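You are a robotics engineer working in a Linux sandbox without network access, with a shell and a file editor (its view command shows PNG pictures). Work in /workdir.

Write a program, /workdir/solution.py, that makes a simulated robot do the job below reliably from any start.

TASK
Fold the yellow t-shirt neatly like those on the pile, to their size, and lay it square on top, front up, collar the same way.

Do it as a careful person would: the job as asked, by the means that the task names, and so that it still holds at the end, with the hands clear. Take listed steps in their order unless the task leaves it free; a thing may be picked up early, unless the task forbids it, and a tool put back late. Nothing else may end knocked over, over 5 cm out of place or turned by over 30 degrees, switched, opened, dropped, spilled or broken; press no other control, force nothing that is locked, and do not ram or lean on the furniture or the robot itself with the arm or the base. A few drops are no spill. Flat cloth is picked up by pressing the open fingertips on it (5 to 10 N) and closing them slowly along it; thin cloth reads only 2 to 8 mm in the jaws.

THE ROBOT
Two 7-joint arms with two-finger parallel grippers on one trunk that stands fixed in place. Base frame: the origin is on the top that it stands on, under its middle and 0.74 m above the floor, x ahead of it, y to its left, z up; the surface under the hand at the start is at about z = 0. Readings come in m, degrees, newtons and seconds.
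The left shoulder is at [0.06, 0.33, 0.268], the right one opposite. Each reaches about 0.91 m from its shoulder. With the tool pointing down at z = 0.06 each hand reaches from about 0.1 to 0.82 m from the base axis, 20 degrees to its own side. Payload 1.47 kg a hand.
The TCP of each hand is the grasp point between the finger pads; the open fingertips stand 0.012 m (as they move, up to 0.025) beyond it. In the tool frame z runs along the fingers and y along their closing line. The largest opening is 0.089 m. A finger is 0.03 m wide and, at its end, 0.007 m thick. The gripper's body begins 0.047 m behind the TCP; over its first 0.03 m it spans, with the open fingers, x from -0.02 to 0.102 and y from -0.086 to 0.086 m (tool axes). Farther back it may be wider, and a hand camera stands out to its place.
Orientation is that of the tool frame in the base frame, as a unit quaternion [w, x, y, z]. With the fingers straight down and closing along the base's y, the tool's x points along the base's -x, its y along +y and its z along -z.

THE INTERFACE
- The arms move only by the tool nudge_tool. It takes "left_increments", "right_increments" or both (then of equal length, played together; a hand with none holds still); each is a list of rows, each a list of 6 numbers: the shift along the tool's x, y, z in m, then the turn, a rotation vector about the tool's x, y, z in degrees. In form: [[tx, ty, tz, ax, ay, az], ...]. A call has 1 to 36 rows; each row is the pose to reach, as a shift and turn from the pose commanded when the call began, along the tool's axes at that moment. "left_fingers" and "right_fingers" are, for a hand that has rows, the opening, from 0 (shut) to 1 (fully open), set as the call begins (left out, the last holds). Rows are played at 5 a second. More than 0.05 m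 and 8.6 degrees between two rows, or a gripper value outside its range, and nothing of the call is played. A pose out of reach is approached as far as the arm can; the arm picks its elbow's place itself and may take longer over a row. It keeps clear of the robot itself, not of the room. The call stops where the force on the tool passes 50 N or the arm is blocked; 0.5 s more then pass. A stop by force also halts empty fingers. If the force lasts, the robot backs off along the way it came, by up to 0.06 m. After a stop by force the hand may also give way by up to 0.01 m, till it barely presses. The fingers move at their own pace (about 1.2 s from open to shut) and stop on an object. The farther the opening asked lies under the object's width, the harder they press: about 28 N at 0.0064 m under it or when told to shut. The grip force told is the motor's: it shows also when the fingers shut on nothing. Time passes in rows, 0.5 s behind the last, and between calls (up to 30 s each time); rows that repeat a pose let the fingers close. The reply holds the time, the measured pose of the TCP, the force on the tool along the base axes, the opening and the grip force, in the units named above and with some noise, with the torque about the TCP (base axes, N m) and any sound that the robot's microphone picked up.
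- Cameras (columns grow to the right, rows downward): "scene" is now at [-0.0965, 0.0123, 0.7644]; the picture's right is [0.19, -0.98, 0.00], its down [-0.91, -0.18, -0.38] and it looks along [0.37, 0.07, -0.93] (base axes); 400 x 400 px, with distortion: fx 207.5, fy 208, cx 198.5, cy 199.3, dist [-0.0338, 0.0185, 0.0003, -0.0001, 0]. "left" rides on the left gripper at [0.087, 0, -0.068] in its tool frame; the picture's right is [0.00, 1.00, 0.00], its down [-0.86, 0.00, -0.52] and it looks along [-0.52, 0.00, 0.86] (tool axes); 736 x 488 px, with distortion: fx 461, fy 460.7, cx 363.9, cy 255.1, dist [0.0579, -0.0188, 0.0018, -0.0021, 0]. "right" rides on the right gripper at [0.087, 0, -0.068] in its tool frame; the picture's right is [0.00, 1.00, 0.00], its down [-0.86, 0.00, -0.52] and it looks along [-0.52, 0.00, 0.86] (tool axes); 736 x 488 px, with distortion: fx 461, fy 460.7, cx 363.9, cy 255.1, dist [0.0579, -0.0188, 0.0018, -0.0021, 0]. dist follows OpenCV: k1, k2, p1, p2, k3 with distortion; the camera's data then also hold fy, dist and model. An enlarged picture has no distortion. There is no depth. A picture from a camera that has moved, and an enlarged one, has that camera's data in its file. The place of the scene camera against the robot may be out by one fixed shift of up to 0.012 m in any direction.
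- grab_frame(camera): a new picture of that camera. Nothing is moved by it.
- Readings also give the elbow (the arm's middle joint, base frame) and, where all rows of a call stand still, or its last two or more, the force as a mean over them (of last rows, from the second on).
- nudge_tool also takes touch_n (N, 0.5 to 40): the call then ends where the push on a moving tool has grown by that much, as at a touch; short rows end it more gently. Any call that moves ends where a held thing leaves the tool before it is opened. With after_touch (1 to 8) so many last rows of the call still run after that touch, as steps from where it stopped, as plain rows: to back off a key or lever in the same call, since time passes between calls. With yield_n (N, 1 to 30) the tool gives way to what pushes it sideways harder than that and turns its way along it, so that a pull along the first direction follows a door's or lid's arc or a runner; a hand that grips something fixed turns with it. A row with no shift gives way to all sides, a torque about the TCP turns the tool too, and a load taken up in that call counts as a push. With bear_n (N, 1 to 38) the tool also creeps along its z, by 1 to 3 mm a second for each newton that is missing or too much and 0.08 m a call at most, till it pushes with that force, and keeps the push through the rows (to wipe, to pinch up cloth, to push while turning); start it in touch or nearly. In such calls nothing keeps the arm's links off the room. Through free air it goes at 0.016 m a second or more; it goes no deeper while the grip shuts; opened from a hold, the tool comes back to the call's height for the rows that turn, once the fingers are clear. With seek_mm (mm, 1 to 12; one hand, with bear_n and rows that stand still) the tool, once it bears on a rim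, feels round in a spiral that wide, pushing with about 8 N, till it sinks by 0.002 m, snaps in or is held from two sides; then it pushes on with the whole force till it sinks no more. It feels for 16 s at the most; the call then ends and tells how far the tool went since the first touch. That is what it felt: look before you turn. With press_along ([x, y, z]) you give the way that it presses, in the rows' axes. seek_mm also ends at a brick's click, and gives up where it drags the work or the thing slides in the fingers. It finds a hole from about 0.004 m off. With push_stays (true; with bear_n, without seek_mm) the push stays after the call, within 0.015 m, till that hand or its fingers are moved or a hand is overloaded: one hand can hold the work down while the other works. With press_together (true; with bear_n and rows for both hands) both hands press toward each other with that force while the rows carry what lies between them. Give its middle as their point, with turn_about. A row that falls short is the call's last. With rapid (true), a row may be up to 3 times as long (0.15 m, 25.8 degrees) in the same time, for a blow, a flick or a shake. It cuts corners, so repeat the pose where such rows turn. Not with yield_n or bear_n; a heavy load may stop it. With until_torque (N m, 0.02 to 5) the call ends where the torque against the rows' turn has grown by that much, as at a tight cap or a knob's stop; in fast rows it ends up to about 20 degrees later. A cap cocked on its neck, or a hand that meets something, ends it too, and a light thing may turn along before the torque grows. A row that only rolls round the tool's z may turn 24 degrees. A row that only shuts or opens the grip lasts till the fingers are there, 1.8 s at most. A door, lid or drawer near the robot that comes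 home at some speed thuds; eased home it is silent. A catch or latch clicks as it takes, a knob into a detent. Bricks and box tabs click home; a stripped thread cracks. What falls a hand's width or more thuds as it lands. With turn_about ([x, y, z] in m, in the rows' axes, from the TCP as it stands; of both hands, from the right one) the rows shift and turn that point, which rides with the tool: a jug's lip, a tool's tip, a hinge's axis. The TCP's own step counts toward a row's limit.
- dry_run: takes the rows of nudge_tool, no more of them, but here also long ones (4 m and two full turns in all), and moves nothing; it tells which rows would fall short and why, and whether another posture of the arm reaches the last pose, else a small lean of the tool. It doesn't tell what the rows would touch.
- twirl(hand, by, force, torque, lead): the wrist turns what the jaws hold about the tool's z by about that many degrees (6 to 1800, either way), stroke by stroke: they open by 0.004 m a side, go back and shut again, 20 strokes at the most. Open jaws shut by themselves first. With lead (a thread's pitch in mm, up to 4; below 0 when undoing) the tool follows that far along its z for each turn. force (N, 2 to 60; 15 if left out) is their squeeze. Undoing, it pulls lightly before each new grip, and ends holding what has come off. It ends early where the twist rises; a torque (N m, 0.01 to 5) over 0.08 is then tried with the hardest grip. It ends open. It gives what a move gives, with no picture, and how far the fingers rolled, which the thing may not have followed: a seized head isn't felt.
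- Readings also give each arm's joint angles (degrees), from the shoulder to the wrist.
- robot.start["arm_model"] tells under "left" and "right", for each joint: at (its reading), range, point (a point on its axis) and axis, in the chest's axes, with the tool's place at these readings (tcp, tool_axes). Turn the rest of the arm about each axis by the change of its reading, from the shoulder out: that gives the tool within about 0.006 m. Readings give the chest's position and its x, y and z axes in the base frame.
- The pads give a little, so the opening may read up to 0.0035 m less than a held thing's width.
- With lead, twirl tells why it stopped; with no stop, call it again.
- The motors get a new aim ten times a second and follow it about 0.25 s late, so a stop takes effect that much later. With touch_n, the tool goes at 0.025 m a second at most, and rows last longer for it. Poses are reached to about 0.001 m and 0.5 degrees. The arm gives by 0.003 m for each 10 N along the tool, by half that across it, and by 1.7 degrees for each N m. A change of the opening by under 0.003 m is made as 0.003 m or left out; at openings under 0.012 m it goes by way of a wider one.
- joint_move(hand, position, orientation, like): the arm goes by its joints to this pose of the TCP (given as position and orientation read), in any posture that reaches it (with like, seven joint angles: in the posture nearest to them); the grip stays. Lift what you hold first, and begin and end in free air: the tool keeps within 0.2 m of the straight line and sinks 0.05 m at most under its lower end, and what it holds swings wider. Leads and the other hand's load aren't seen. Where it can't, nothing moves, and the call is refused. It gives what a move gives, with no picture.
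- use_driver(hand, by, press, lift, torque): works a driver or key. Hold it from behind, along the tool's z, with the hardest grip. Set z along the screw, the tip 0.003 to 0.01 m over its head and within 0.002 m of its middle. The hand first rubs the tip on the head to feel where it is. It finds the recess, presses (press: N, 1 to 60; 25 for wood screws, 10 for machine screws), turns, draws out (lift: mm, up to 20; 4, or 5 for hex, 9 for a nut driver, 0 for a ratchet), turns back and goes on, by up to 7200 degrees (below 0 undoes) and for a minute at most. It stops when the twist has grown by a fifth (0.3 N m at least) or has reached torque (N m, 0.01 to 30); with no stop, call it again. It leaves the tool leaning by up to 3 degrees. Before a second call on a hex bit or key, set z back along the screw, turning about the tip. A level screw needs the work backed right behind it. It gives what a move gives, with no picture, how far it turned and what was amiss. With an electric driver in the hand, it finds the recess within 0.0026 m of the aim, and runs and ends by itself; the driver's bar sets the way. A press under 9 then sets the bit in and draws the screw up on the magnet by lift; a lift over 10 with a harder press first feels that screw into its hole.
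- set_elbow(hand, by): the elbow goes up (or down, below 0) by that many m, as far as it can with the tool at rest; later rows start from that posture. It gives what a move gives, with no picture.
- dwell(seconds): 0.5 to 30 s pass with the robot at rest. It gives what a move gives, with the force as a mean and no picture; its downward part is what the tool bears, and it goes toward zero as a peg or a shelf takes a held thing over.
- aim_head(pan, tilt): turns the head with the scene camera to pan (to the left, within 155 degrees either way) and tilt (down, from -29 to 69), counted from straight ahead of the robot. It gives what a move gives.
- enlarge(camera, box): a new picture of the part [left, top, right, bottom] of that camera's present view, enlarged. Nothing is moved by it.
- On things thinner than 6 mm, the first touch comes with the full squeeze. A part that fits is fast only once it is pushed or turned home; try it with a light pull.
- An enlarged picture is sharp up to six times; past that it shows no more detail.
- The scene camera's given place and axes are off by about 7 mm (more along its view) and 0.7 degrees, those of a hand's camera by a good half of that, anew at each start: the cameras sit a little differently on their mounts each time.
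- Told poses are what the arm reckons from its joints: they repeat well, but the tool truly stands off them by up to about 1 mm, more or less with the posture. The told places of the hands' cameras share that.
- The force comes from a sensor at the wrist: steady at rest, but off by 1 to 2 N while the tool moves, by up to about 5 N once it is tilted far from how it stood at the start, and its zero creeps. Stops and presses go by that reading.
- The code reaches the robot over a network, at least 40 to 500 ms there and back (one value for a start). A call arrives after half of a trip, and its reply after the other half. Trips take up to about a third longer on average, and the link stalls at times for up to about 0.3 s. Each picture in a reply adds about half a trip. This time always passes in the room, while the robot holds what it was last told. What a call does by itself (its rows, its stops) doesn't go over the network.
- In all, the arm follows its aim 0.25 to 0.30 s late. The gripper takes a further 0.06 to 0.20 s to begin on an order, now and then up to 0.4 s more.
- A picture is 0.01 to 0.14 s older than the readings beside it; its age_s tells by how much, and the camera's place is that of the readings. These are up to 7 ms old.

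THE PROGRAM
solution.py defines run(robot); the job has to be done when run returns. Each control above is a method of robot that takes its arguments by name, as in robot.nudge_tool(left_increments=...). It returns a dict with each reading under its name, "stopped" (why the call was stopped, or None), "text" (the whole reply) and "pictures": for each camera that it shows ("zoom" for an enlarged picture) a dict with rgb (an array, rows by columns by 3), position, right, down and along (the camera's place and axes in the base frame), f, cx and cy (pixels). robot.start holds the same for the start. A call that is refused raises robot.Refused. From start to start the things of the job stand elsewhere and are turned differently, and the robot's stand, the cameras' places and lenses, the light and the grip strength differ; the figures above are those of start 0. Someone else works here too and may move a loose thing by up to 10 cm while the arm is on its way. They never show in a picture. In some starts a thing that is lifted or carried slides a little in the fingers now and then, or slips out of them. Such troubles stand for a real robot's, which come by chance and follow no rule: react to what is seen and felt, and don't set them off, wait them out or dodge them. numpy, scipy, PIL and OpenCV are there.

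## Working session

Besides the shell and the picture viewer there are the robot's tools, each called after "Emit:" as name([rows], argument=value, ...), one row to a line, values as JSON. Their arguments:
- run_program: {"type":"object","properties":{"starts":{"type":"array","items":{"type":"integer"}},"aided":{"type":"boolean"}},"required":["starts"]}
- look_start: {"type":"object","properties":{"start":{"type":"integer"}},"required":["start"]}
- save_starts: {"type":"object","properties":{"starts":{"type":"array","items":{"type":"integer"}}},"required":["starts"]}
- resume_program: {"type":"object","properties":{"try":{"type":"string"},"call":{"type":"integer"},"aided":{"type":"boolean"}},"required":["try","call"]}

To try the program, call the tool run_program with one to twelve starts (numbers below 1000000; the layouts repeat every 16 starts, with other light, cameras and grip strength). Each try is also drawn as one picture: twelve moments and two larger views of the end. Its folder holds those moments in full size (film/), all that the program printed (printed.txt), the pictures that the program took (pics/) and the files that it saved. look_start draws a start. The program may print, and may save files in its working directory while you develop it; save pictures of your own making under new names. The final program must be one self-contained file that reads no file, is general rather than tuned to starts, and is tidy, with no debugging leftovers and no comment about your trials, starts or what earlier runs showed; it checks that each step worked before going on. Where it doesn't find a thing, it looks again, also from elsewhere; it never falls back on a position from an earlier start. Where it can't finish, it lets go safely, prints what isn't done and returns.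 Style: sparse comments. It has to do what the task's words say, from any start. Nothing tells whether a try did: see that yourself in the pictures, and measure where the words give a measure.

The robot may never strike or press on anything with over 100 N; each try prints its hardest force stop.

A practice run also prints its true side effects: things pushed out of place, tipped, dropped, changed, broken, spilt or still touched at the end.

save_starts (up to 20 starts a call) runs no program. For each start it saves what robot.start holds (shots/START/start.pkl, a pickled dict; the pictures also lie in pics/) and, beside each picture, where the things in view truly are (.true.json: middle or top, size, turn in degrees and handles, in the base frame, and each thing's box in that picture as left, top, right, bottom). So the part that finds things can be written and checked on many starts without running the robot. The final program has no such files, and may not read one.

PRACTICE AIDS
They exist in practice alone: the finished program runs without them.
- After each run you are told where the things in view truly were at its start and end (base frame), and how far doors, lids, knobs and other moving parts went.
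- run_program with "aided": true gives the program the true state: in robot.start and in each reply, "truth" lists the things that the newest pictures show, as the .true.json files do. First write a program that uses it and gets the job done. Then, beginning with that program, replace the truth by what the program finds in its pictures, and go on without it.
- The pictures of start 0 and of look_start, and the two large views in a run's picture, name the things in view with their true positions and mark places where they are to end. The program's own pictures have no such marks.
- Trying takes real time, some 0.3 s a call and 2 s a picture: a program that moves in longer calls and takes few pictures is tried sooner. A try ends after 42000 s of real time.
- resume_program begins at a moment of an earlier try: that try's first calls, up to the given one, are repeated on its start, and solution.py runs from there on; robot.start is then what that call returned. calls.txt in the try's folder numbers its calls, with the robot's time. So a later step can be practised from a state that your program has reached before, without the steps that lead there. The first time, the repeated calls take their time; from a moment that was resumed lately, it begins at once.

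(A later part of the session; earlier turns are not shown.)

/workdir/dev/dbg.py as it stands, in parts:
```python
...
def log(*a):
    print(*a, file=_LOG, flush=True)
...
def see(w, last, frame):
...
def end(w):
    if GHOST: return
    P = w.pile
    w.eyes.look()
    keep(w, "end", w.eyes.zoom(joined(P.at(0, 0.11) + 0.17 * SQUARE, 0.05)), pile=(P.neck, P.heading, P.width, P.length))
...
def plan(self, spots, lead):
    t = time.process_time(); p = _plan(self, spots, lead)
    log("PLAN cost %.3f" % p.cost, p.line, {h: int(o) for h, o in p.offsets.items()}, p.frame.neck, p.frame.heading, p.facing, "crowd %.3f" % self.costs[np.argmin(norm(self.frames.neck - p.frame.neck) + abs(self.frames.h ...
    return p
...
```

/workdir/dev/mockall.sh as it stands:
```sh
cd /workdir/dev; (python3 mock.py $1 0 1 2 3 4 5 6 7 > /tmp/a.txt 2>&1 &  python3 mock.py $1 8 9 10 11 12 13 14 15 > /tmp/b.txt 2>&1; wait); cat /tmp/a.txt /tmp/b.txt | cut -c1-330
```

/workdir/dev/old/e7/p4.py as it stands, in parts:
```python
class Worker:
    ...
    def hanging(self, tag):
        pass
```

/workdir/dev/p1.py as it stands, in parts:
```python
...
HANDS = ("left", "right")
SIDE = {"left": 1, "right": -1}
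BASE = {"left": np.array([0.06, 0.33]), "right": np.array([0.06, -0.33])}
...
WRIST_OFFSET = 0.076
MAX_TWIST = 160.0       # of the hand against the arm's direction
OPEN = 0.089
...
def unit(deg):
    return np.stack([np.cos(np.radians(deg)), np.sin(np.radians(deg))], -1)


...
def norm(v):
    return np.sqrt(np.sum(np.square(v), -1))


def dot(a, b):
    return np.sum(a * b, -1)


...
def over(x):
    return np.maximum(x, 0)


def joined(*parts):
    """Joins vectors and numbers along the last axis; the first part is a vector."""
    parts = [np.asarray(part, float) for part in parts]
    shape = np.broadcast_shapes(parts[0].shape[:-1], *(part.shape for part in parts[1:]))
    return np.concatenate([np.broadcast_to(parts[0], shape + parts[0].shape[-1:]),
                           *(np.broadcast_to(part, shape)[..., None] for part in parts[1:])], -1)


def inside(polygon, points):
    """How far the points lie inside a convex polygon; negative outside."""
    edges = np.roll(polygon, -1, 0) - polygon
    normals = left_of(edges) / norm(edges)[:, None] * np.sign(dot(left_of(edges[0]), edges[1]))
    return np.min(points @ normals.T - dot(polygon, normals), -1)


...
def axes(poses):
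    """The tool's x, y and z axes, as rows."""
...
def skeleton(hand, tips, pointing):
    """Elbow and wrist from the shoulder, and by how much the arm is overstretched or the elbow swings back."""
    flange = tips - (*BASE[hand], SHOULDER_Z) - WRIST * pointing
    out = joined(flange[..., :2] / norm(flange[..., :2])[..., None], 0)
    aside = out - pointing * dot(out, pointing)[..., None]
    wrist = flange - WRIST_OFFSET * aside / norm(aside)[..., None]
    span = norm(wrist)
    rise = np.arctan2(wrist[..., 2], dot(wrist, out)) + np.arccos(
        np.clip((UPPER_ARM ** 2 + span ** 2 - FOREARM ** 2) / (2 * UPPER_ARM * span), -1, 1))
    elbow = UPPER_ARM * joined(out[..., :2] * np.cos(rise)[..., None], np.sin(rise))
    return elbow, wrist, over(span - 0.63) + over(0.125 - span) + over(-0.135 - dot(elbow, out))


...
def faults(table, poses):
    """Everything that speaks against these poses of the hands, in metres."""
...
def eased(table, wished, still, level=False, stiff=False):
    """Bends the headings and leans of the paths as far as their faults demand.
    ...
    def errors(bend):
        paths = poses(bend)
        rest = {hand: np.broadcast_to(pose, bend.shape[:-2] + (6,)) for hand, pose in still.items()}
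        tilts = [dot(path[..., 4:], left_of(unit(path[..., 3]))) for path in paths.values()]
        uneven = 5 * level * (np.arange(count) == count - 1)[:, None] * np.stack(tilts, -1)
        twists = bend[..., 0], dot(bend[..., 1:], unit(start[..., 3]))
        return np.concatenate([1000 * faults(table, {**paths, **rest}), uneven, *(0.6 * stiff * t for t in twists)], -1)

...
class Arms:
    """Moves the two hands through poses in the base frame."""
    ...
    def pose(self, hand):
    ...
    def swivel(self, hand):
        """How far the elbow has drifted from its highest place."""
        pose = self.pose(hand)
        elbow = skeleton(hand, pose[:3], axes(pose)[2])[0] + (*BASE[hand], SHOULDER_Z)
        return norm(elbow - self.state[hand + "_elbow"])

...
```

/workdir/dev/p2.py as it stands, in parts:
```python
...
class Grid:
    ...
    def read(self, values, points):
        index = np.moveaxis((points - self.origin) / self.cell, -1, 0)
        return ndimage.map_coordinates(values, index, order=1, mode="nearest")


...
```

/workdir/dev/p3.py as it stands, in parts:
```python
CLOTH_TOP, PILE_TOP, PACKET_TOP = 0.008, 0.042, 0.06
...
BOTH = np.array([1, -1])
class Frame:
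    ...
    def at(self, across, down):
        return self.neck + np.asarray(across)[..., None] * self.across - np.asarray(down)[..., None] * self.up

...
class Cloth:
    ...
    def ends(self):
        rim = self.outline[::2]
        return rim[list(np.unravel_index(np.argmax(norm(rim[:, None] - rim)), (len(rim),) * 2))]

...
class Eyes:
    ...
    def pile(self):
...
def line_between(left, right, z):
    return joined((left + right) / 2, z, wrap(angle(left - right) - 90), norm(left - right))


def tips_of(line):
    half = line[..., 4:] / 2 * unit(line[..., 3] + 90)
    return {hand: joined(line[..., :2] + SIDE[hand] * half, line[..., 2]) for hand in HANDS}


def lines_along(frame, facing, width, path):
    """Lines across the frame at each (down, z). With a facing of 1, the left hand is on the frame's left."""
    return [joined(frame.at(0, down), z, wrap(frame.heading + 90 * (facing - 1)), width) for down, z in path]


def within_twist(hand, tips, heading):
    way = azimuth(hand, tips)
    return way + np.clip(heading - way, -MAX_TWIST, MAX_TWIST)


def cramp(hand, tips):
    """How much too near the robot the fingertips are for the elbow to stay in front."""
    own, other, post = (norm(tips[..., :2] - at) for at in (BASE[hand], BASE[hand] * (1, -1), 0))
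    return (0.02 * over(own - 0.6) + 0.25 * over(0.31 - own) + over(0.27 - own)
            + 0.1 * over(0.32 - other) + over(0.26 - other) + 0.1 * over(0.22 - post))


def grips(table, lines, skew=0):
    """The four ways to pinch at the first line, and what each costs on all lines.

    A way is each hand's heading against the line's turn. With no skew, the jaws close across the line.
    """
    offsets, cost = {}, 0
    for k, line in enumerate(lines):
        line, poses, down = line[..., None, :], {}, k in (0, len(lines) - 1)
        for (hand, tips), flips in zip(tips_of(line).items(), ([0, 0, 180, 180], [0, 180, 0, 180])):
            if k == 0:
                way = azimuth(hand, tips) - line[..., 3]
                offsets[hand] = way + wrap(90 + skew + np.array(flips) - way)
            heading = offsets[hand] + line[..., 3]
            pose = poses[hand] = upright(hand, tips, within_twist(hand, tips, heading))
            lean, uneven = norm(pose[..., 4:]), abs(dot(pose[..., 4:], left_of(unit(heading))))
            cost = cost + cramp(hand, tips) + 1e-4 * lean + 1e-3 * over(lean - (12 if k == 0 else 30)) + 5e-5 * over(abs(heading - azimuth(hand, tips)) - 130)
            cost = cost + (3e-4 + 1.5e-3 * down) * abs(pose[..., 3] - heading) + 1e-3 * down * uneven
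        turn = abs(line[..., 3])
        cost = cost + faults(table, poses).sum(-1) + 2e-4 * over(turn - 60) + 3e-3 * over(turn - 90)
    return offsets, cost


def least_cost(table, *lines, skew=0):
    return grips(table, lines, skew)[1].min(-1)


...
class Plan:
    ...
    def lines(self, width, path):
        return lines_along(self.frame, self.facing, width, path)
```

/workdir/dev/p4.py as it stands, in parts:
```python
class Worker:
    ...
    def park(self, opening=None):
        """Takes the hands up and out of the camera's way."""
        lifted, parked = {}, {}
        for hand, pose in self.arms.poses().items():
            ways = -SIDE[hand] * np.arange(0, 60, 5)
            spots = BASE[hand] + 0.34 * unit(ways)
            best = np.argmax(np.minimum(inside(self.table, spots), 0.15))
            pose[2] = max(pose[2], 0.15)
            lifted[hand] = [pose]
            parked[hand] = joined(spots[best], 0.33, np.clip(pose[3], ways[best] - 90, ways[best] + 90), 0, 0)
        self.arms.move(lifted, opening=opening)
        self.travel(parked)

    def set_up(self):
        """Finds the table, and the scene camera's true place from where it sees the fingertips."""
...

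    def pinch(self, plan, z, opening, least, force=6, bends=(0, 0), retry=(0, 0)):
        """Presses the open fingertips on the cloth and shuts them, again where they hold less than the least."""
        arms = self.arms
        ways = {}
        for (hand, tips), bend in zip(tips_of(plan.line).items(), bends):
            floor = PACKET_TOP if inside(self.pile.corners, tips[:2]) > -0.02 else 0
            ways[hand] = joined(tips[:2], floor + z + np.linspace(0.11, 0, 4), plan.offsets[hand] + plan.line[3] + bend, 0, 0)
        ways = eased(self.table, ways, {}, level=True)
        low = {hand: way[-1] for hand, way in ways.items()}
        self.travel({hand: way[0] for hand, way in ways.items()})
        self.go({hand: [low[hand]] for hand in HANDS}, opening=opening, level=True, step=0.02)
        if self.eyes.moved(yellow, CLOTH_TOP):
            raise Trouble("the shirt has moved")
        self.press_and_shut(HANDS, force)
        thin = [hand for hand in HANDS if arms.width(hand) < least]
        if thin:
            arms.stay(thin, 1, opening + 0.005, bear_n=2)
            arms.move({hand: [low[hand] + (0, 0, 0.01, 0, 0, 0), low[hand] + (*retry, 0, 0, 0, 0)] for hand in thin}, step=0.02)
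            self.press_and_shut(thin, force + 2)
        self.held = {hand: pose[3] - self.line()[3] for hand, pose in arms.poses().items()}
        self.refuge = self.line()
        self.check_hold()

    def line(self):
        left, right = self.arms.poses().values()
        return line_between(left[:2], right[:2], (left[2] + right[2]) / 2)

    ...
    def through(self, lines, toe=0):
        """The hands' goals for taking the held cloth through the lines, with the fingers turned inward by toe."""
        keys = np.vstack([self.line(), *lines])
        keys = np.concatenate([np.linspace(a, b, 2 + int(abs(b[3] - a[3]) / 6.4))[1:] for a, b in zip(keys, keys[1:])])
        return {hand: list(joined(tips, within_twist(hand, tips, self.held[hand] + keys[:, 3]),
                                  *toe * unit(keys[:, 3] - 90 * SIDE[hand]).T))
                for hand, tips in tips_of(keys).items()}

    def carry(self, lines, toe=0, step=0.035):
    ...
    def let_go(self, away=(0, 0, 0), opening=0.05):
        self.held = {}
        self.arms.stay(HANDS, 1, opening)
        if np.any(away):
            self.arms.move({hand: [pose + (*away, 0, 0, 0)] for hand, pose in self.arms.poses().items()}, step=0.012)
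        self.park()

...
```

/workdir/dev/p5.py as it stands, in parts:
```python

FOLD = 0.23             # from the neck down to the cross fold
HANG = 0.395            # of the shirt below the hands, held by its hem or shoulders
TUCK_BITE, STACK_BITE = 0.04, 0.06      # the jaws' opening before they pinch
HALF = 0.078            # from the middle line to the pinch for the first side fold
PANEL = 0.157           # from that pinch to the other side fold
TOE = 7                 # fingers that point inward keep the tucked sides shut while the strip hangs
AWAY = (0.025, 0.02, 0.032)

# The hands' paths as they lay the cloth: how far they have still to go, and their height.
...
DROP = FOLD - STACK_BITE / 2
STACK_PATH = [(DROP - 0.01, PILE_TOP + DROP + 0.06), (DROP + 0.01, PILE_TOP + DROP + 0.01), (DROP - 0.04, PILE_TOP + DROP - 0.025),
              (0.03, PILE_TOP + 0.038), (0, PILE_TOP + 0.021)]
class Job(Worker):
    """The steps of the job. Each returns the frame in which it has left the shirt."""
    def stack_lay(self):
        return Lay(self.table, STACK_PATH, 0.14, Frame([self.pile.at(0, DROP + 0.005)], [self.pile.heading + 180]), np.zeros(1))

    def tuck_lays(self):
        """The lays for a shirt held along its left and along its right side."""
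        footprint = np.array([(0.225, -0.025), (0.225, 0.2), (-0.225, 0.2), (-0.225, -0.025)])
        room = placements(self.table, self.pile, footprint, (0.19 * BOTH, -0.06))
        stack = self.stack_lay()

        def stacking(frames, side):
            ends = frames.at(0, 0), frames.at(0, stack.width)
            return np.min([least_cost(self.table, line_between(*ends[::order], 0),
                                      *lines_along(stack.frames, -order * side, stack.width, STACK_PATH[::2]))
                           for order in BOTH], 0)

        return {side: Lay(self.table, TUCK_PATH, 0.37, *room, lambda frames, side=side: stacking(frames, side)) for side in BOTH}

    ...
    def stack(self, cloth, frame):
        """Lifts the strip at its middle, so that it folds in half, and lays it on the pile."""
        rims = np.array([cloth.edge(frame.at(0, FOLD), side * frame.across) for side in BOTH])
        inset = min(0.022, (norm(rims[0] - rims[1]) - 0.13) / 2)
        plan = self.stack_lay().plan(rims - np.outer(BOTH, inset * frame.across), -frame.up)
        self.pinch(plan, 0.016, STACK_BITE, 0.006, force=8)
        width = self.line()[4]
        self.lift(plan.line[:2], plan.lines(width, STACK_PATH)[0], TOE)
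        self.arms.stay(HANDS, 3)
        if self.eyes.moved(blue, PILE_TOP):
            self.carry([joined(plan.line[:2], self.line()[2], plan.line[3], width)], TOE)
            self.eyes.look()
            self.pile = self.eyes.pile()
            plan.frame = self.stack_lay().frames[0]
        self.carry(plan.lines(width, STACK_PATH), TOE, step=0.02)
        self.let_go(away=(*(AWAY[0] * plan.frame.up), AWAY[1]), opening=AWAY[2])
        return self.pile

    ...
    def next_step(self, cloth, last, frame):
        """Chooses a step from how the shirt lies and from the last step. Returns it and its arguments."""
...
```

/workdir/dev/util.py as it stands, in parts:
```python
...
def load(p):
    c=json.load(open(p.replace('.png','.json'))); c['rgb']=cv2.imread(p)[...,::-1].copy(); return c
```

View /tmp/m.png

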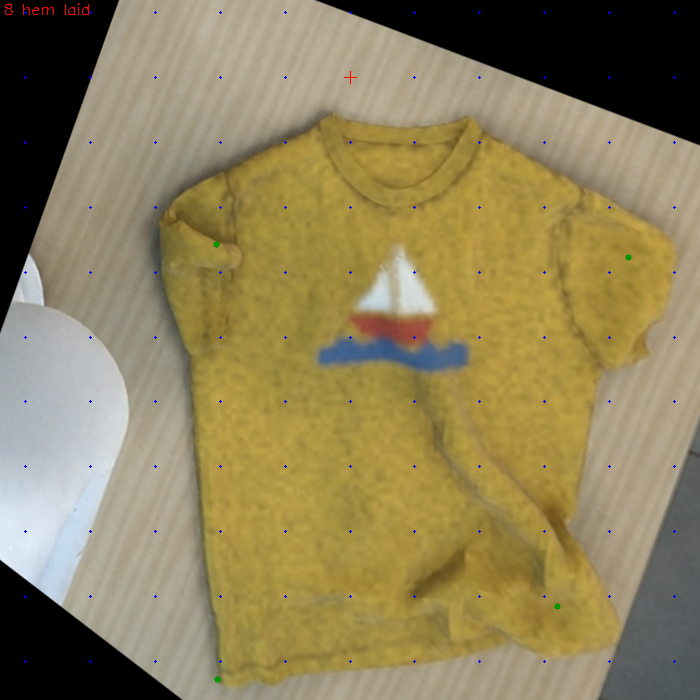

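```bash
cd /workdir; cat > /tmp/jm.py <<'E'
import sys,pickle,glob,numpy as np
exec(''.join(open('/workdir/dev/'+f).read() for f in ('p1.py','p2.py','p3.py')))
np.set_printoptions(precision=2,suppress=True,linewidth=250)
S=pickle.load(open('/workdir/shots/0/start.pkl','rb'))
for h in HANDS: print(h,[j['range'] for j in S['arm_model'][h]['joints']] if 'joints' in S['arm_model'][h] else S['arm_model'][h])
class R: start=None
n=0
for f in sorted(glob.glob('/workdir/runs/01[45]_*/data.pkl')):
    for name,args,s in pickle.load(open(f,'rb'))['calls']:
        if name!='joint_move': continue
        a=Arms(R,None); a.state=s; h=args['hand']; n+=1
        if a.swivel(h)>0.05: print(f[14:25],h[0],a.pose(h),'r %.2f sw %.2f ex %.2f'%(norm(a.pose(h)[:2]-BASE[h]),a.swivel(h),s[h+'_elbow'][0]),np.round(args['like']),np.round(s[h+'_joint angles']))
print(n)
E
python3 /tmp/jm.py; awk '/STEP stack/,/== end/' runs/015_start12/log.txt | cut -c1-130 | grep -v SHORT | tail -42 | head -24
```

```text
left {'at': [-64.77, -23.13, 26.62, 115.8, 10.13, 85.28, 139.05], 'range': [[-175.0, 175.0], [-116.0, 118.0], [-175.0, 175.0], [-3.0, 181.0], [-175.0, 175.0], [-95.0, 178.0], [-175.0, 175.0]], 'point': [[0.06, 0.33, 0.0], [0.06, 0.33, 0.0], [0.011, 0.2259, 0.2695], [0.0506, 0.2549, 0.2879], [0.3224, 0.4722, 0.3351], [0.3224, 0.4722, 0.3351], [0.3797, 0.5219, 0.238]], 'axis': [[0.0, 0.0, -1.0], [-0.9046, 0.4262, 0.0], [0.1674, 0.3553, -0.9196], [-0.6331, 0.7538, 0.176], [-0.7533, -0.6523, 0.0842], [-0.6546, 0.756, 0.0007], [0.0019, 0.0007, 1.0]], 'slides': [False, False, False, False, False, False, False], 'tcp': [0.3794, 0.5218, 0.0882], 'tool_axes': [[-1.0, 0.0011, 0.0019], [0.0011, 1.0, -0.0007], [-0.0019, -0.0007, -1.0]]}
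right {'at': [45.56, 5.17, 4.25, 95.47, -0.39, 79.35, -130.12], 'range': [[-175.0, 175.0], [-116.0, 118.0], [-175.0, 175.0], [-3.0, 181.0], [-175.0, 175.0], [-95.0, 178.0], [-175.0, 175.0]], 'point': [[0.06, -0.33, 0.0], [0.06, -0.33, 0.0], [0.0785, -0.3112, 0.2918], [0.1122, -0.2712, 0.2871], [0.3388, -0.0033, 0.3002], [0.3388, -0.0033, 0.3002], [0.3878, 0.0549, 0.2032]], 'axis': [[0.0, 0.0, 1.0], [-0.7139, 0.7002, 0.0], [0.0631, 0.0643, 0.9959], [-0.7637, 0.6455, 0.0067], [0.6336, 0.7514, -0.1843], [-0.7645, 0.6446, 0.0], [0.0003, 0.0005, -1.0]], 'slides': [False, False, False, False, False, False, False], 'tcp': [0.3879, 0.055, 0.0534], 'tool_axes': [[-1.0, 0.0003, -0.0003], [0.0003, 1.0, 0.0005], [0.0003, 0.0005, -1.0]]}
014_start1/ l [  0.2    0.1    0.12 -36.47  -0.18  -0.18] r 0.27 sw 0.11 ex -0.10 [ 59. -20.   0. 120.   0.  80.  22.] [ 25. -41.  34. 161.  26.  58.   1.]
014_start1/ r [   0.32   -0.18    0.13 -129.59   -0.3     0.11] r 0.30 sw 0.09 ex -0.06 [ 31. -20.   0. 120.   0.  80. 160.] [ -4. -33.  34. 155.  22.  55. 142.]
014_start10 l [  0.23   0.11   0.12 -56.72  -0.2    0.11] r 0.28 sw 0.11 ex -0.09 [ 53. -20.   0. 120.   0.  80.  -3.] [ 20. -39.  34. 160.  25.  57. -24.]
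014_start10 r [   0.28   -0.19    0.13 -118.98   -0.12    0.2 ] r 0.27 sw 0.15 ex -0.12 [ 33. -20.   0. 120.   0.  80. 152.] [ -7. -46.  40. 161.  32.  62. 126.]
014_start11 l [  0.27   0.09   0.12 113.26  -1.29  -1.76] r 0.32 sw 0.06 ex -0.03 [ 49. -20.   0. 120.   0.  80. 162.] [ 21. -26.  26. 154.  18.  51. 147.]
014_start11 r [   0.28   -0.18    0.13 -121.18   -0.06    0.1 ] r 0.27 sw 0.13 ex -0.11 [ 34. -20.   0. 120.   0.  80. 155.] [ -2. -43.  36. 160.  28.  60. 133.]
014_start12 r [   0.28   -0.34    0.13 -168.58  -10.08    6.26] r 0.22 sw 0.11 ex -0.05 [ -3. -20.   0. 120.   0.  80. 165.] [-41. -43.  31. 160.  24.  72. 139.]
014_start13 l [  0.33   0.43   0.12 109.79   0.13   0.19] r 0.29 sw 0.10 ex -0.00 [-20. -20.   0. 120.   0.  80.  90.] [-51. -36.  32. 159.  22.  54.  72.]
014_start13 l [  0.38   0.29   0.13 150.34  -0.03  -0.11] r 0.33 sw 0.06 ex -0.01 [  8. -20.   0. 120.   0.  80. 158.] [-19. -24.  27. 152.  14.  51. 147.]
014_start15 l [  0.21   0.34   0.12 135.92 -22.57   0.8 ] r 0.16 sw 0.16 ex -0.06 [ -3. -20.   0. 120.   0.  80. 133.] [-42. -48.  40. 161.  21.  83. 110.]
014_start15 l [  0.35   0.45   0.12 -78.23  -0.16  -0.02] r 0.32 sw 0.07 ex -0.03 [ -22.  -20.    0.  120.    0.   80. -101.] [ 10. -27. -32. 154. -18.  52. -86.]
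014_start3/ r [  0.36  -0.21   0.12 -37.2   -0.11   0.04] r 0.33 sw 0.06 ex -0.01 [ 22. -20.   0. 120.   0.  80.  59.] [ -5. -23.  27. 152.  14.  50.  48.]
014_start3/ r [  0.23  -0.05   0.12 -70.78  -0.04  -0.25] r 0.32 sw 0.06 ex -0.03 [ 58. -20.   0. 120.   0.  80. 129.] [ 28. -25.  30. 152.  16.  51. 117.]
014_start7/ r [  0.3   -0.13   0.12 -20.73  -0.09   0.13] r 0.31 sw 0.07 ex -0.04 [ 40. -20.   0. 120.   0.  80.  61.] [  9. -28.  31. 154.  18.  52.  46.]
014_start7/ l [  0.33   0.26   0.12 -49.13   0.14   0.31] r 0.28 sw 0.10 ex -0.02 [ 14. -20.   0. 120.   0.  80. -35.] [ 47. -39. -32. 160. -24.  56. -15.]
014_start8/ r [  0.38  -0.29   0.12 -35.89  -0.11   0.04] r 0.33 sw 0.06 ex -0.00 [  8. -20.   0. 120.   0.  80.  44.] [-23. -25.  30. 152.  16.  51.  31.]
014_start8/ r [   0.33   -0.33    0.13 -159.15    1.08    0.43] r 0.27 sw 0.12 ex -0.06 [  1. -20.   0. 120.   0.  80. 160.] [-32. -42.  33. 161.  27.  58. 138.]
014_start9/ r [  0.3   -0.24   0.12 -30.96  -0.72  -0.04] r 0.26 sw 0.13 ex -0.10 [ 20. -20.   0. 120.   0.  80.  51.] [-15. -44.  35. 162.  28.  60.  28.]
014_start9/ r [   0.3    -0.32    0.13 -159.     -5.35    1.81] r 0.24 sw 0.13 ex -0.07 [  3. -20.   0. 120.   0.  80. 162.] [-34. -44.  35. 160.  27.  67. 138.]
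015_start1/ l [  0.2    0.1    0.12 -40.13  -0.22   0.08] r 0.27 sw 0.13 ex -0.11 [ 59. -20.   0. 120.   0.  80.  18.] [ 22. -43.  37. 161.  29.  59.  -5.]
015_start10 l [  0.22   0.11   0.12 -57.33  -0.05   0.16] r 0.28 sw 0.11 ex -0.09 [ 54. -20.   0. 120.   0.  80.  -4.] [ 20. -39.  34. 160.  25.  57. -24.]
015_start10 r [   0.3    -0.14    0.13 -112.17   -0.03    0.25] r 0.30 sw 0.09 ex -0.06 [ 38. -20.   0. 120.   0.  80. 150.] [  3. -33.  35. 156.  22.  54. 132.]
015_start12 r [   0.31   -0.4     0.13 -178.51    0.43    2.3 ] r 0.26 sw 0.13 ex -0.02 [-16. -20.   0. 120.   0.  80. 162.] [-53. -44.  35. 161.  30.  62. 136.]
015_start14 r [   0.36   -0.32    0.13 -159.27    1.      0.88] r 0.30 sw 0.09 ex -0.03 [  2. -20.   0. 120.   0.  80. 161.] [-32. -34.  33. 157.  23.  54. 142.]
015_start15 l [  0.21   0.34   0.12 141.09 -23.12   3.51] r 0.15 sw 0.14 ex -0.07 [ -2. -20.   0. 120.   0.  80. 139.] [-36. -46.  38. 161.  18.  82. 122.]
015_start3/ r [  0.36  -0.21   0.12 -36.36  -0.04  -0.11] r 0.33 sw 0.06 ex -0.01 [ 22. -20.   0. 120.   0.  80.  59.] [ -5. -24.  27. 152.  14.  50.  47.]
015_start5/ l [  0.31   0.15   0.12 -58.92   0.06   0.1 ] r 0.30 sw 0.07 ex 0.03 [ 35. -20.   0. 120.   0.  80. -23.] [ 64. -30. -29. 156. -18.  52.  -9.]
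015_start5/ r [   0.32   -0.18    0.13 -130.97   -0.14    0.31] r 0.30 sw 0.10 ex -0.06 [ 29. -20.   0. 120.   0.  80. 160.] [ -6. -33.  35. 156.  23.  54. 142.]
015_start6/ l [  0.21   0.05   0.12 -41.47   0.     0.  ] r 0.32 sw 0.06 ex -0.03 [ 62. -20.   0. 120.   0.  80.  21.] [ 34. -26.  29. 154.  16.  51.   8.]
015_start8/ r [  0.38  -0.29   0.12 -42.31  -0.04  -0.11] r 0.33 sw 0.06 ex -0.00 [  8. -20.   0. 120.   0.  80.  50.] [-22. -24.  30. 152.  15.  50.  38.]
015_start8/ r [  0.24  -0.18   0.14 -59.05  -7.65  -5.82] r 0.23 sw 0.12 ex -0.10 [ 40. -20.   0. 120.   0.  80. 100.] [  6. -42.  32. 158.  20.  71.  79.]
015_start9/ r [   0.33   -0.33    0.13 -165.74    0.87    6.  ] r 0.27 sw 0.10 ex -0.06 [  0. -20.   0. 120.   0.  80. 166.] [-34. -41.  30. 161.  30.  60. 139.]
456
   r 0.221 -0.053 0.301 h-101 l(0,6) F[0.7, 0.6, -0.4] w0.0064 g16 q[28, -39, 20, 133, 17, 79, 143] sw0.09 ex-0.08
#116 set_elbow left t=245.7 real=4972 
   l 0.300 0.051 0.302 h20 l(-5,-2) F[-0.9, -0.9, -0.6] w0.0048 g27 q[29, -20, 12, 120, 10, 82, 59] sw0.03 ex0.01
   r 0.222 -0.054 0.302 h-100 l(0,6) F[0.4, 1.0, -0.2] w0.0064 g16 q[28, -38, 20, 133, 16, 79, 143] sw0.09 ex-0.08
#117 set_elbow right t=246.9 real=5030 
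   l 0.300 0.051 0.302 h20 l(-5,-2) F[-1.0, -1.0, -0.6] w0.0048 g28 q[29, -20, 12, 120, 10, 82, 59] sw0.03 ex0.01
   r 0.222 -0.054 0.301 h-100 l(0,6) F[0.4, 0.8, -0.1] w0.0064 g16 q[39, -37, 12, 133, 11, 78, 148] sw0.05 ex-0.05
#118 {} rows=7 t=249.2 real=5097 
   l 0.236 0.210 0.303 h41 l(-14,7) F[-0.4, -0.7, -0.1] w0.0044 g28 q[21, -37, 7, 131, 4, 101, 67] sw0.03 ex-0.07
   r 0.201 0.084 0.303 h-89 l(1,7) F[-0.3, 0.7, -0.1] w0.0064 g16 q[41, -15, 25, 116, 9, 71, 152] sw0.04 ex0.02
#119 set_elbow left t=250.3 real=5122 
   l 0.236 0.209 0.303 h41 l(-14,7) F[-0.3, -0.7, -0.2] w0.0044 g28 q[21, -37, 7, 131, 4, 101, 67] sw0.03 ex-0.07
   r 0.201 0.084 0.303 h-89 l(0,7) F[-0.3, 0.5, -0.2] w0.0064 g16 q[41, -15, 25, 116, 9, 71, 152] sw0.04 ex0.02
#120 {} rows=3 t=251.7 real=5151 
   l 0.207 0.276 0.302 h50 l(-25,11) F[-0.3, -0.4, -0.3] w0.0044 g28 q[16, -37, 4, 132, 0, 111, 69] sw0.02 ex-0.07
   r 0.193 0.146 0.302 h-85 l(-0,7) F[-0.3, 1.0, -0.3] w0.0064 g15 q[42, -3, 30, 106, 4, 70, 156] sw0.01 ex0.06
#121 {} rows=3 t=253.3 real=5185 
   l 0.179 0.338 0.302 h59 l(-35,12) F[-0.3, -1.0, -0.2] w0.0044 g28 q[12, -37, -2, 134, -6, 118, 69] sw0.01 ex-0.07
   r 0.184 0.208 0.301 h-78 l(-1,7) F[-0.1, 0.7, -0.4] w0.0064 g16 q[45, 9, 33, 93, -2, 71, 156] sw0.02 ex0.10
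#122 {} rows=3 t=255.5 real=5244 
   l 0.179 0.340 0.301 h59 l(-35,12) F[-0.5, -1.1, -0.1] w0.0044 g27 q[12, -37, -2, 135, -6, 118, 69] sw0.01 ex-0.07
   r 0.185 0.209 0.301 h-78 l(-1,8) F[-0.1, 0.9, -0.5] w0.0064 g16 q[45, 9, 33, 93, -2, 71, 156] sw0.02 ex0.10
   FAULTS [0.    0.014 0.    0.    0.    0.    0.    0.    0.001] {'l': [0.16, 0.34, 0.25, 59.17, -46.7, 15.7], 'r': [0.16, 0.21, 
#125 {} rows=28 t=263.6 real=5479 
```

```bash
cd /workdir/dev; mkdir -p old/e9; cp p?.py dbg.py e9.py old/e9/
python3 - <<'E'
import re
def sub(f,a,b,n=1):
    s=open(f).read(); assert s.count(a)>=1,(f,a); open(f,'w').write(s.replace(a,b) if n==0 else s.replace(a,b,n))
sub('p1.py','MAX_TWIST = 160.0 ','MAX_TWIST = 166.0 ')
sub('p1.py','''    return elbow, wrist, over(span - 0.63) + over(0.125 - span) + over(-0.135 - dot(elbow, out))''',
'''    room = 0.08 / np.clip(out[..., 0], 0.38, 0.6)
    return elbow, wrist, over(span - 0.635) + over(0.125 - span) + over(-room - dot(elbow, out))''')
sub('p1.py','''        twists = bend[..., 0], dot(bend[..., 1:], unit(start[..., 3]))
        return np.concatenate([1000 * faults(table, {**paths, **rest}), uneven, *(0.6 * stiff * t for t in twists)], -1)''',
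'''        twists = 0.5 * bend[..., 0], 1.5 * dot(bend[..., 1:], unit(start[..., 3]))
        return np.concatenate([1000 * faults(table, {**paths, **rest}), uneven, *(stiff * twist for twist in twists)], -1)''')
sub('p4.py','''            pose[2] = max(pose[2], 0.15)
''','''            pointing = axes(pose)[2]
            pose[:3] += pointing * over(0.15 - pose[2]) / min(pointing[2], -0.7)
''')
sub('p4.py','''        for (hand, tips), bend in zip(tips_of(plan.line).items(), bends):
            floor = PACKET_TOP if inside(self.pile.corners, tips[:2]) > -0.02 else 0
            ways[hand] = joined(tips[:2], floor + z + np.linspace(0.11, 0, 4), plan.offsets[hand] + plan.line[3] + bend, 0, 0)
''','''        for hand, pose in plan.poses(plan.line, toes).items():
            floor = z + PACKET_TOP * (inside(self.pile.corners, pose[:2]) > -0.02)
            hover = np.interp(norm(pose[:2] - BASE[hand]), (0.27, 0.36), (0.22, 0.11))      # a folded arm arrives with its elbow askew
            ways[hand] = joined(pose[:2], floor + np.linspace(hover, 0, 4), pose[3] + bends[HANDS.index(hand)], *pose[4:])
''')
sub('p4.py','force=6, bends=(0, 0), retry=(0, 0)):','force=6, bends=(0, 0), toes=(0, 0), retry=(0, 0)):')
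sub('p4.py','''        return {hand: list(joined(tips, within_twist(hand, tips, self.held[hand] + keys[:, 3]),
                                  *toe * unit(keys[:, 3] - 90 * SIDE[hand]).T))
                for hand, tips in tips_of(keys).items()}
''','''        return poses_on(keys, self.held, (toe, toe))
''')
sub('p4.py','for hand, pose in plan.poses(plan.line, toes).items():','for hand, pose in poses_on(plan.line, plan.offsets, toes).items():')
sub('p3.py','''def cramp(hand, tips):''','''def poses_on(line, offsets, toes):
    """The hands' poses on a line: turned against it by the offsets, with the fingers leaning inward by the toes."""
    poses = {}
    for (hand, tips), toe in zip(tips_of(line).items(), toes):
        heading = within_twist(hand, tips, offsets[hand] + line[..., 3])
        poses[hand] = joined(tips, heading, *toe * unit(line[..., 3] - 90 * SIDE[hand]).T)
    return poses


def cramp(hand, tips):''')
sub('p3.py','1e-3 * over(lean - (12 if k == 0 else 30))','2e-3 * over(lean - (12 if k == 0 else 30))')
sub('p5.py','''        footprint = np.array([(0.225, -0.025), (0.225, 0.2), (-0.225, 0.2), (-0.225, -0.025)])
''','''        half = np.array([(0.195, -0.025), (0.225, 0.005), (0.225, 0.14), (0.195, 0.17)])
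        footprint = np.vstack([half, half[::-1] * (-1, 1)])
''')
sub('p5.py','''            ends = frames.at(0, 0), frames.at(0, stack.width)
            return np.min([least_cost(self.table, line_between(*ends[::order], 0),
                                      *lines_along(stack.frames, -order * side, stack.width, STACK_PATH[::2]))
                           for order in BOTH], 0)
''','''            ends, costs = (frames.at(0, -0.015), frames.at(0, 0.125)), []
            for order in BOTH:
                start, lay = line_between(*ends[::order], 0.015), lines_along(stack.frames, -order * side, stack.width, STACK_PATH[::2])
                costs.append(least_cost(self.table, start, *lay) + 5 * least_cost(self.table, start))
            return np.min(costs, 0)
''')
sub('p5.py','''        self.pinch(plan, 0.016, STACK_BITE, 0.006, force=8)
        width = self.line()[4]
''','''        hanging = plan.lines(plan.line[4], STACK_PATH)
        leans = eased(self.table, poses_on(np.array(hanging), plan.offsets, (TOE, TOE)), {}, stiff=True)
        toes = [min(over(dot(leans[hand][:, 4:], unit(hanging[0][3] - 90 * SIDE[hand])).mean() - TOE), PRELEAN) for hand in HANDS]
        self.pinch(plan, 0.016, STACK_BITE, 0.006, force=8, toes=toes)
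        width = self.line()[4]
''')
sub('p5.py','FOLD = 0.23  ','FOLD = 0.237 ')
sub('p5.py','''AWAY = (0.025, 0.02, 0.032)
''','''PRELEAN = 12
''')
sub('p5.py','self.let_go(away=(*(AWAY[0] * plan.frame.up), AWAY[1]), opening=AWAY[2])','self.let_go(away=(*(0.025 * plan.frame.up), 0.02), opening=0.032)')
sub('p5.py','self.pile.at(0, DROP + 0.005)','self.pile.at(0, 0.206)')
sub('p5.py','HALF = 0.078 ','HALF = 0.077 '); sub('p5.py','PANEL = 0.157 ','PANEL = 0.156 ')
E
cat > e10.py <<'E'


def run(robot):
    w = Job(robot)
    try:
        w.set_up()
        last = frame = None
        for k in range(6):
            cloth = see(w, last, frame)
            step, *args = w.next_step(cloth, last, frame)
            log("STEP", step.__name__)
            last, frame = step, step(*args)
            DATA.setdefault('frames', []).append((step.__name__, frame.neck, frame.heading))
            if last == w.stack: end(w); break
        print("done")
    except Exception as e:
        log(traceback.format_exc()); print("failed", e)
E
time bash mockall.sh e10.py > /tmp/mock.txt; python3 plans.py; grep -E "sim|LEANS|FAULTS|Trace|Error|stack|by_hem" /tmp/mock.txt | cut -c1-260
```

```text
0 sim 122 cpu 34
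   STEP by_hem   PLAN cost 0.443 [ 0.447 -0.18   0.     0.     0.236] {'left': 0, 'right': 0} [0.48 0.36] 90.0 -1.0 crowd 0.010 cpu 1.6
   STEP stack   PLAN cost 0.367 [  0.44    0.037   0.    -29.835   0.138] {'left': 90, 'right': -89} [ 0.128 -0.158] 180.0 -1.0 crowd 0.000 cpu 0.0
   LEANS |z0.02 o 0 0 b 0 0 y 0 0|z0.31 o -6 -6 b 0 -3 y 0 0|z0.14 o -7 -6 b 0 -22 y 0 0|z0.06 o -7 -6 b 0 -30 y -4 5|z0.06 o -7 -6 b 0 -30 y -4 5
1 sim 126 cpu 27
   STEP by_hem   PLAN cost 0.621 [ 0.471 -0.207  0.     9.549  0.236] {'left': 0, 'right': 0} [ 0.48 -0.26] -60.0 1.0 crowd 0.005 cpu 1.5
   STEP stack   PLAN cost 0.598 [  0.404  -0.166   0.    -50.197   0.138] {'left': 89, 'right': -90} [0.375 0.262] 346.0 1.0 crowd 0.000 cpu 0.0
      FAULTS [0.    0.    0.    0.    0.    0.013 0.    0.    0.   ] {'l': [0.18, 0.38, 0.26, 76.0, -35.03, 1.24], 'r': [0.15, 0.25, 0.26, -84.62, -27.22, 5.28]} #49 {} rows=9 t=115.1 real=61 
   LEANS |z0.02 o 0 0 b 0 0 y 0 0|z0.31 o -7 -6 b 0 -2 y 0 4|z0.31 o -6 -6 b -5 0 y 0 16|z0.31 o -7 -6 b -15 0 y 0 18|z0.31 o -7 -6 b -23 0 y 0 18|z0.31 o -7 -6 b -29 0 y 0 17|z0.24 o -7 0 b -28 -21 y 0 16|z0.06 o -7 -6 b -9 -6 y 0 0|z0.06 o -7 -6 b -9 -6 y 0 
2 sim 127 cpu 45
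   STEP by_hem   PLAN cost 0.579 [ 0.493 -0.279  0.     0.     0.236] {'left': 0, 'right': 0} [ 0.46 -0.28] -60.0 1.0 crowd 0.007 cpu 1.5
   STEP stack   PLAN cost 0.536 [  0.373  -0.111   0.    -40.034   0.138] {'left': 89, 'right': -90} [0.39  0.264] 344.0 1.0 crowd 0.000 cpu 0.0
      FAULTS [0.    0.    0.    0.    0.    0.009 0.    0.    0.   ] {'l': [0.2, 0.39, 0.26, 74.0, -30.58, 1.12], 'r': [0.16, 0.26, 0.26, -85.88, -16.71, 6.34]} #50 {} rows=8 t=116.2 real=106 
   LEANS |z0.02 o 0 0 b 0 0 y 0 0|z0.31 o -6 -6 b -3 -2 y 0 9|z0.31 o -7 -6 b -10 -1 y 0 16|z0.31 o -7 -6 b -18 -1 y 0 17|z0.31 o -7 -7 b -24 0 y 0 18|z0.24 o -6 -3 b -26 -11 y 0 17|z0.06 o -6 -6 b -15 -1 y 0 0|z0.06 o -6 -6 b -15 -1 y 0 0
3 sim 125 cpu 29
   STEP by_hem   PLAN cost 0.387 [ 0.451 -0.287  0.     9.549  0.236] {'left': 0, 'right': 0} [ 0.44 -0.34] -70.0 1.0 crowd 0.004 cpu 1.6
   STEP stack   PLAN cost 0.306 [  0.372  -0.078   0.    -20.073   0.137] {'left': 90, 'right': -90} [0.426 0.263] 23.0 1.0 crowd 0.000 cpu 0.0
   LEANS |z0.02 o 0 0 b 0 0 y 0 0|z0.31 o -7 -6 b -11 0 y 0 0|z0.31 o -6 -6 b -33 0 y 0 0|z0.22 o -6 -6 b -26 0 y 0 0|z0.06 o -7 -6 b -7 0 y 0 0|z0.06 o -7 -6 b -7 0 y 0 0
4 sim 125 cpu 23
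   STEP by_hem   PLAN cost 0.500 [ 0.471 -0.187  0.     9.549  0.236] {'left': 0, 'right': 0} [ 0.46 -0.24] -60.0 1.0 crowd 0.005 cpu 1.5
   STEP stack   PLAN cost 0.468 [  0.404  -0.166   0.    -50.197   0.138] {'left': 89, 'right': -90} [0.404 0.317] 3.0 1.0 crowd 0.000 cpu 0.0
   LEANS |z0.02 o 0 0 b 0 0 y 0 0|z0.31 o -6 -6 b -1 -1 y 0 3|z0.31 o -7 -6 b -9 0 y 0 3|z0.31 o -7 -6 b -20 0 y 0 0|z0.31 o -6 -7 b -27 0 y 0 0|z0.06 o -7 -7 b -8 0 y 0 0|z0.06 o -7 -7 b -8 0 y 0 0
5 sim 125 cpu 26
   STEP by_hem   PLAN cost 0.430 [ 0.462 -0.174  0.    19.885  0.236] {'left': 0, 'right': 0} [ 0.48 -0.28] -60.0 1.0 crowd 0.005 cpu 1.5
   STEP stack   PLAN cost 0.403 [  0.413  -0.131   0.    -40.034   0.138] {'left': 90, 'right': -89} [0.405 0.409] 29.0 1.0 crowd 0.000 cpu 0.0
   LEANS |z0.02 o 0 0 b 0 0 y 0 0|z0.31 o -6 -6 b -2 0 y 0 0|z0.31 o -7 -6 b -18 0 y 0 0|z0.31 o -6 -6 b -26 0 y 0 0|z0.31 o -6 -6 b -30 0 y 0 0|z0.06 o -6 -7 b -1 13 y 0 0|z0.06 o -6 -7 b -1 13 y 0 0
6 sim 119 cpu 27
   STEP by_hem   PLAN cost 0.161 [ 0.436 -0.088  0.    50.048  0.237] {'left': 0, 'right': 0} [0.26 0.1 ] 140.0 -1.0 crowd 0.005 cpu 1.5
   STEP stack   PLAN cost 0.126 [  0.478  -0.084   0.    -29.835   0.138] {'left': 89, 'right': -90} [ 0.334 -0.436] 211.0 -1.0 crowd 0.000 cpu 0.0
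   LEANS |z0.02 o -4 0 b 0 0 y 0 0|z0.31 o -17 -6 b 13 0 y -15 0|z0.06 o -7 -7 b -2 1 y -26 0|z0.06 o -7 -7 b -2 1 y -26 0
7 sim 122 cpu 20
   STEP by_hem   PLAN cost 0.407 [ 0.396 -0.068  0.    50.048  0.237] {'left': 0, 'right': 0} [0.26 0.2 ] 130.0 -1.0 crowd 0.023 cpu 1.5
   STEP stack   PLAN cost 0.333 [  0.481  -0.043   0.    -29.835   0.138] {'left': -90, 'right': -90} [ 0.335 -0.409] 243.0 -1.0 crowd 0.000 cpu 0.0
   LEANS |z0.02 o -10 -11 b 0 0 y 0 0|z0.31 o -7 -7 b -16 11 y 0 0|z0.06 o -7 -7 b -16 10 y 0 0|z0.06 o -7 -7 b -16 10 y 0 0
8 sim 123 cpu 29
   STEP by_hem   PLAN cost 0.284 [ 0.491 -0.247  0.     9.549  0.236] {'left': 0, 'right': 0} [ 0.42 -0.44] -70.0 1.0 crowd 0.017 cpu 1.5
   STEP stack   PLAN cost 0.115 [  0.437  -0.279   0.    -60.147   0.138] {'left': 89, 'right': -89} [0.413 0.072] 328.0 1.0 crowd 0.000 cpu 0.0
   LEANS |z0.02 o 6 -5 b 1 0 y -13 0|z0.31 o -8 -6 b 6 -8 y -13 0|z0.31 o -6 -5 b 0 -10 y -13 6|z0.31 o -6 -6 b -1 -2 y -13 21|z0.31 o -5 -5 b -9 -2 y -13 27|z0.06 o -6 -6 b -2 0 y -13 3|z0.06 o -6 -6 b -2 0 y -13 3
9 sim 133 cpu 24
   STEP by_hem   PLAN cost 0.681 [ 0.453 -0.36   0.     0.     0.236] {'left': 0, 'right': 0} [ 0.42 -0.42] -80.0 1.0 crowd 0.049 cpu 1.4
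      FAULTS [0.   0.   0.   0.   0.   0.   0.   0.01 0.  ] {'l': [0.41, -0.0, 0.15, -60.0, -0.0, 0.0], 'r': [0.6, -0.33, 0.15, 120.0, 61.84, 0.31]} #37 {} rows=22 t=91.5 real=50 
   STEP stack   PLAN cost 0.453 [  0.396  -0.242   0.    -60.147   0.138] {'left': 90, 'right': -90} [0.323 0.11 ] 348.0 1.0 crowd 0.000 cpu 0.0
      FAULTS [0.    0.    0.    0.    0.077 0.    0.001 0.    0.   ] {'l': [0.31, 0.0, 0.31, 53.17, -5.18, -4.88], 'r': [0.23, -0.11, 0.31, -108.77, 0.57, 3.41]} #48 {} rows=7 t=116.2 real=52 
   LEANS |z0.02 o 0 1 b 0 0 y 0 0|z0.31 o -7 -6 b 3 -25 y 0 0|z0.31 o -6 -2 b 0 -27 y 0 7|z0.31 o -7 -3 b -1 4 y 0 19|z0.31 o -6 -6 b -37 -1 y 0 18|z0.24 o -6 -6 b -36 -1 y 0 17|z0.06 o -6 -6 b 0 0 y 0 0|z0.06 o -6 -6 b 0 0 y 0 0
10 sim 129 cpu 45
   STEP by_hem   PLAN cost 0.699 [ 0.453 -0.299  0.     0.     0.236] {'left': 0, 'right': 0} [ 0.42 -0.3 ] -70.0 1.0 crowd 0.023 cpu 1.5
   STEP stack   PLAN cost 0.529 [  0.341  -0.095   0.    -30.215   0.138] {'left': 90, 'right': -89} [0.38  0.297] 19.0 1.0 crowd 0.000 cpu 0.0
      FAULTS [0.    0.016 0.    0.    0.    0.    0.    0.    0.   ] {'l': [0.15, 0.29, 0.26, 109.0, -44.52, -21.46], 'r': [0.2, 0.16, 0.26, -71.0, -2.28, 6.62]} #50 {} rows=12 t=118.4 real=99 
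   LEANS |z0.02 o 0 0 b 0 0 y 0 0|z0.31 o -6 -6 b -3 -2 y 0 0|z0.31 o -6 -6 b -30 0 y 0 0|z0.31 o -6 -7 b -41 0 y 0 0|z0.24 o -6 -6 b -39 0 y 0 0|z0.06 o -7 -6 b -12 0 y 0 0|z0.06 o -7 -6 b -12 0 y 0 0
11 sim 129 cpu 26
   STEP by_hem   PLAN cost 0.704 [ 0.453 -0.36   0.     0.     0.236] {'left': 0, 'right': 0} [ 0.42 -0.36] -80.0 1.0 crowd 0.024 cpu 1.4
   STEP stack   PLAN cost 0.540 [  0.341  -0.075   0.    -30.215   0.138] {'left': 90, 'right': -89} [0.392 0.329] 2.0 1.0 crowd 0.000 cpu 0.0
   LEANS |z0.02 o 0 0 b 0 0 y 0 0|z0.31 o -6 -6 b -5 0 y 0 1|z0.31 o -7 -6 b -17 0 y 0 1|z0.31 o -7 -6 b -25 0 y 0 0|z0.31 o -6 -7 b -28 0 y 0 0|z0.06 o -7 -6 b -8 0 y 0 0|z0.06 o -7 -6 b -8 0 y 0 0
12 sim 133 cpu 21
      FAULTS [0.    0.    0.    0.    0.    0.    0.022 0.    0.   ] {'l': [0.39, 0.04, 0.28, -180.0, 0.0, 0.0], 'r': [0.42, -0.33, 0.24, -175.43, 0.12, 3.41]} #1 {} rows=2 t=1.1 real=125 
   STEP by_hem   PLAN cost 1.038 [ 0.393 -0.299  0.     0.     0.236] {'left': 0, 'right': 0} [ 0.36 -0.4 ] -80.0 1.0 crowd 0.029 cpu 1.6
   STEP stack   PLAN cost 0.723 [  0.33   -0.09    0.    -69.921   0.138] {'left': 90, 'right': 270} [0.372 0.28 ] 2.0 1.0 crowd 0.000 cpu 0.0
      FAULTS [0.    0.017 0.    0.    0.    0.    0.    0.    0.   ] {'l': [0.15, 0.34, 0.26, 92.0, -49.62, -8.83], 'r': [0.16, 0.2, 0.26, 245.56, 1.11, 6.38]} #54 {} rows=20 t=124.4 real=146 
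   LEANS |z0.02 o 0 0 b 0 0 y 0 0|z0.31 o -7 -6 b -7 1 y 0 0|z0.31 o -7 -6 b -15 1 y 0 -10|z0.31 o -7 -6 b -26 1 y 0 -19|z0.31 o -6 -6 b -36 1 y 0 -28|z0.06 o -7 -4 b -11 2 y 0 -46|z0.06 o -7 -4 b -11 2 y 0 -46
13 sim 122 cpu 29
   STEP by_hem   PLAN cost 0.295 [ 0.467 -0.16   0.     0.     0.236] {'left': 0, 'right': 0} [0.48 0.36] 90.0 -1.0 crowd 0.005 cpu 1.7
   STEP stack   PLAN cost 0.225 [  0.46    0.057   0.    -29.835   0.138] {'left': 90, 'right': -90} [ 0.17  -0.158] 180.0 -1.0 crowd 0.000 cpu 0.0
   LEANS |z0.02 o 0 0 b 0 0 y 0 0|z0.31 o -6 -6 b 0 0 y 0 0|z0.14 o -6 -6 b 0 -14 y 0 0|z0.06 o -6 -6 b 0 -23 y 0 0|z0.06 o -6 -6 b 0 -23 y 0 0
14 sim 128 cpu 24
   STEP by_hem   PLAN cost 0.323 [ 0.471 -0.287  0.     9.549  0.236] {'left': 0, 'right': 0} [ 0.46 -0.44] -70.0 1.0 crowd 0.005 cpu 1.5
      FAULTS [0.026 0.    0.    0.    0.    0.    0.    0.    0.   ] {'l': [0.57, -0.4, 0.02, -70.0, 32.85, -48.24], 'r': [0.35, -0.48, 0.02, -70.0, -0.09, 0.0]} #25 {} rows=8 t=61.1 real=193 
      FAULTS [0.    0.    0.    0.    0.    0.    0.    0.011 0.   ] {'l': [0.45, -0.02, 0.15, -60.0, 0.0, 0.0], 'r': [0.64, -0.35, 0.15, 120.0, 63.07, -0.37]} #34 {} rows=23 t=87.6 real=197 
   STEP stack   PLAN cost 0.130 [  0.436  -0.262   0.    -60.147   0.138] {'left': 90, 'right': -89} [0.357 0.115] 23.0 1.0 crowd 0.000 cpu 0.0
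      FAULTS [0.088 0.    0.003 0.    0.    0.    0.    0.    0.   ] {'l': [0.21, 0.13, 0.19, 105.39, 0.47, 1.07], 'r': [0.26, 0.0, 0.19, -67.0, -2.32, 5.9]} #46 {} rows=5 t=117.4 real=199 
   LEANS |z0.02 o 0 0 b 0 0 y 0 0|z0.31 o -6 -6 b 1 -13 y 0 0|z0.31 o -7 -6 b 0 -11 y 0 0|z0.31 o -6 -7 b 0 -3 y -15 0|z0.24 o -5 -6 b 0 0 y -14 0|z0.17 o 0 -6 b -10 0 y -5 0|z0.06 o -6 -6 b 0 0 y 0 0|z0.06 o -6 -6 b 0 0 y 0 0
15 sim 118 cpu 31
   STEP by_hem   PLAN cost 0.362 [ 0.43   0.333  0.    -9.832  0.236] {'left': 0, 'right': 0} [0.5  0.44] 90.0 -1.0 crowd 0.005 cpu 1.6
   STEP stack   PLAN cost 0.105 [  0.457   0.156   0.    -29.853   0.138] {'left': 90, 'right': -89} [ 0.176 -0.073] 196.0 -1.0 crowd 0.000 cpu 0.0
      FAULTS [0.   0.   0.   0.   0.02 0.   0.   0.   0.  ] {'l': [0.15, -0.01, 0.07, 90.73, 0.85, -6.96], 'r': [0.18, -0.14, 0.07, -70.56, -5.32, 1.18]} #43 {} rows=2 t=110.9 real=230 
   LEANS |z0.02 o 0 0 b 0 0 y 0 3|z0.31 o -6 -6 b 0 0 y 0 3|z0.17 o -6 -6 b 0 -1 y -3 3|z0.06 o -6 -6 b 0 -3 y -13 3|z0.06 o -6 -6 b 0 -3 y -13 3
real	3m52.198s
user	7m10.424s
sys	0m23.379s
```

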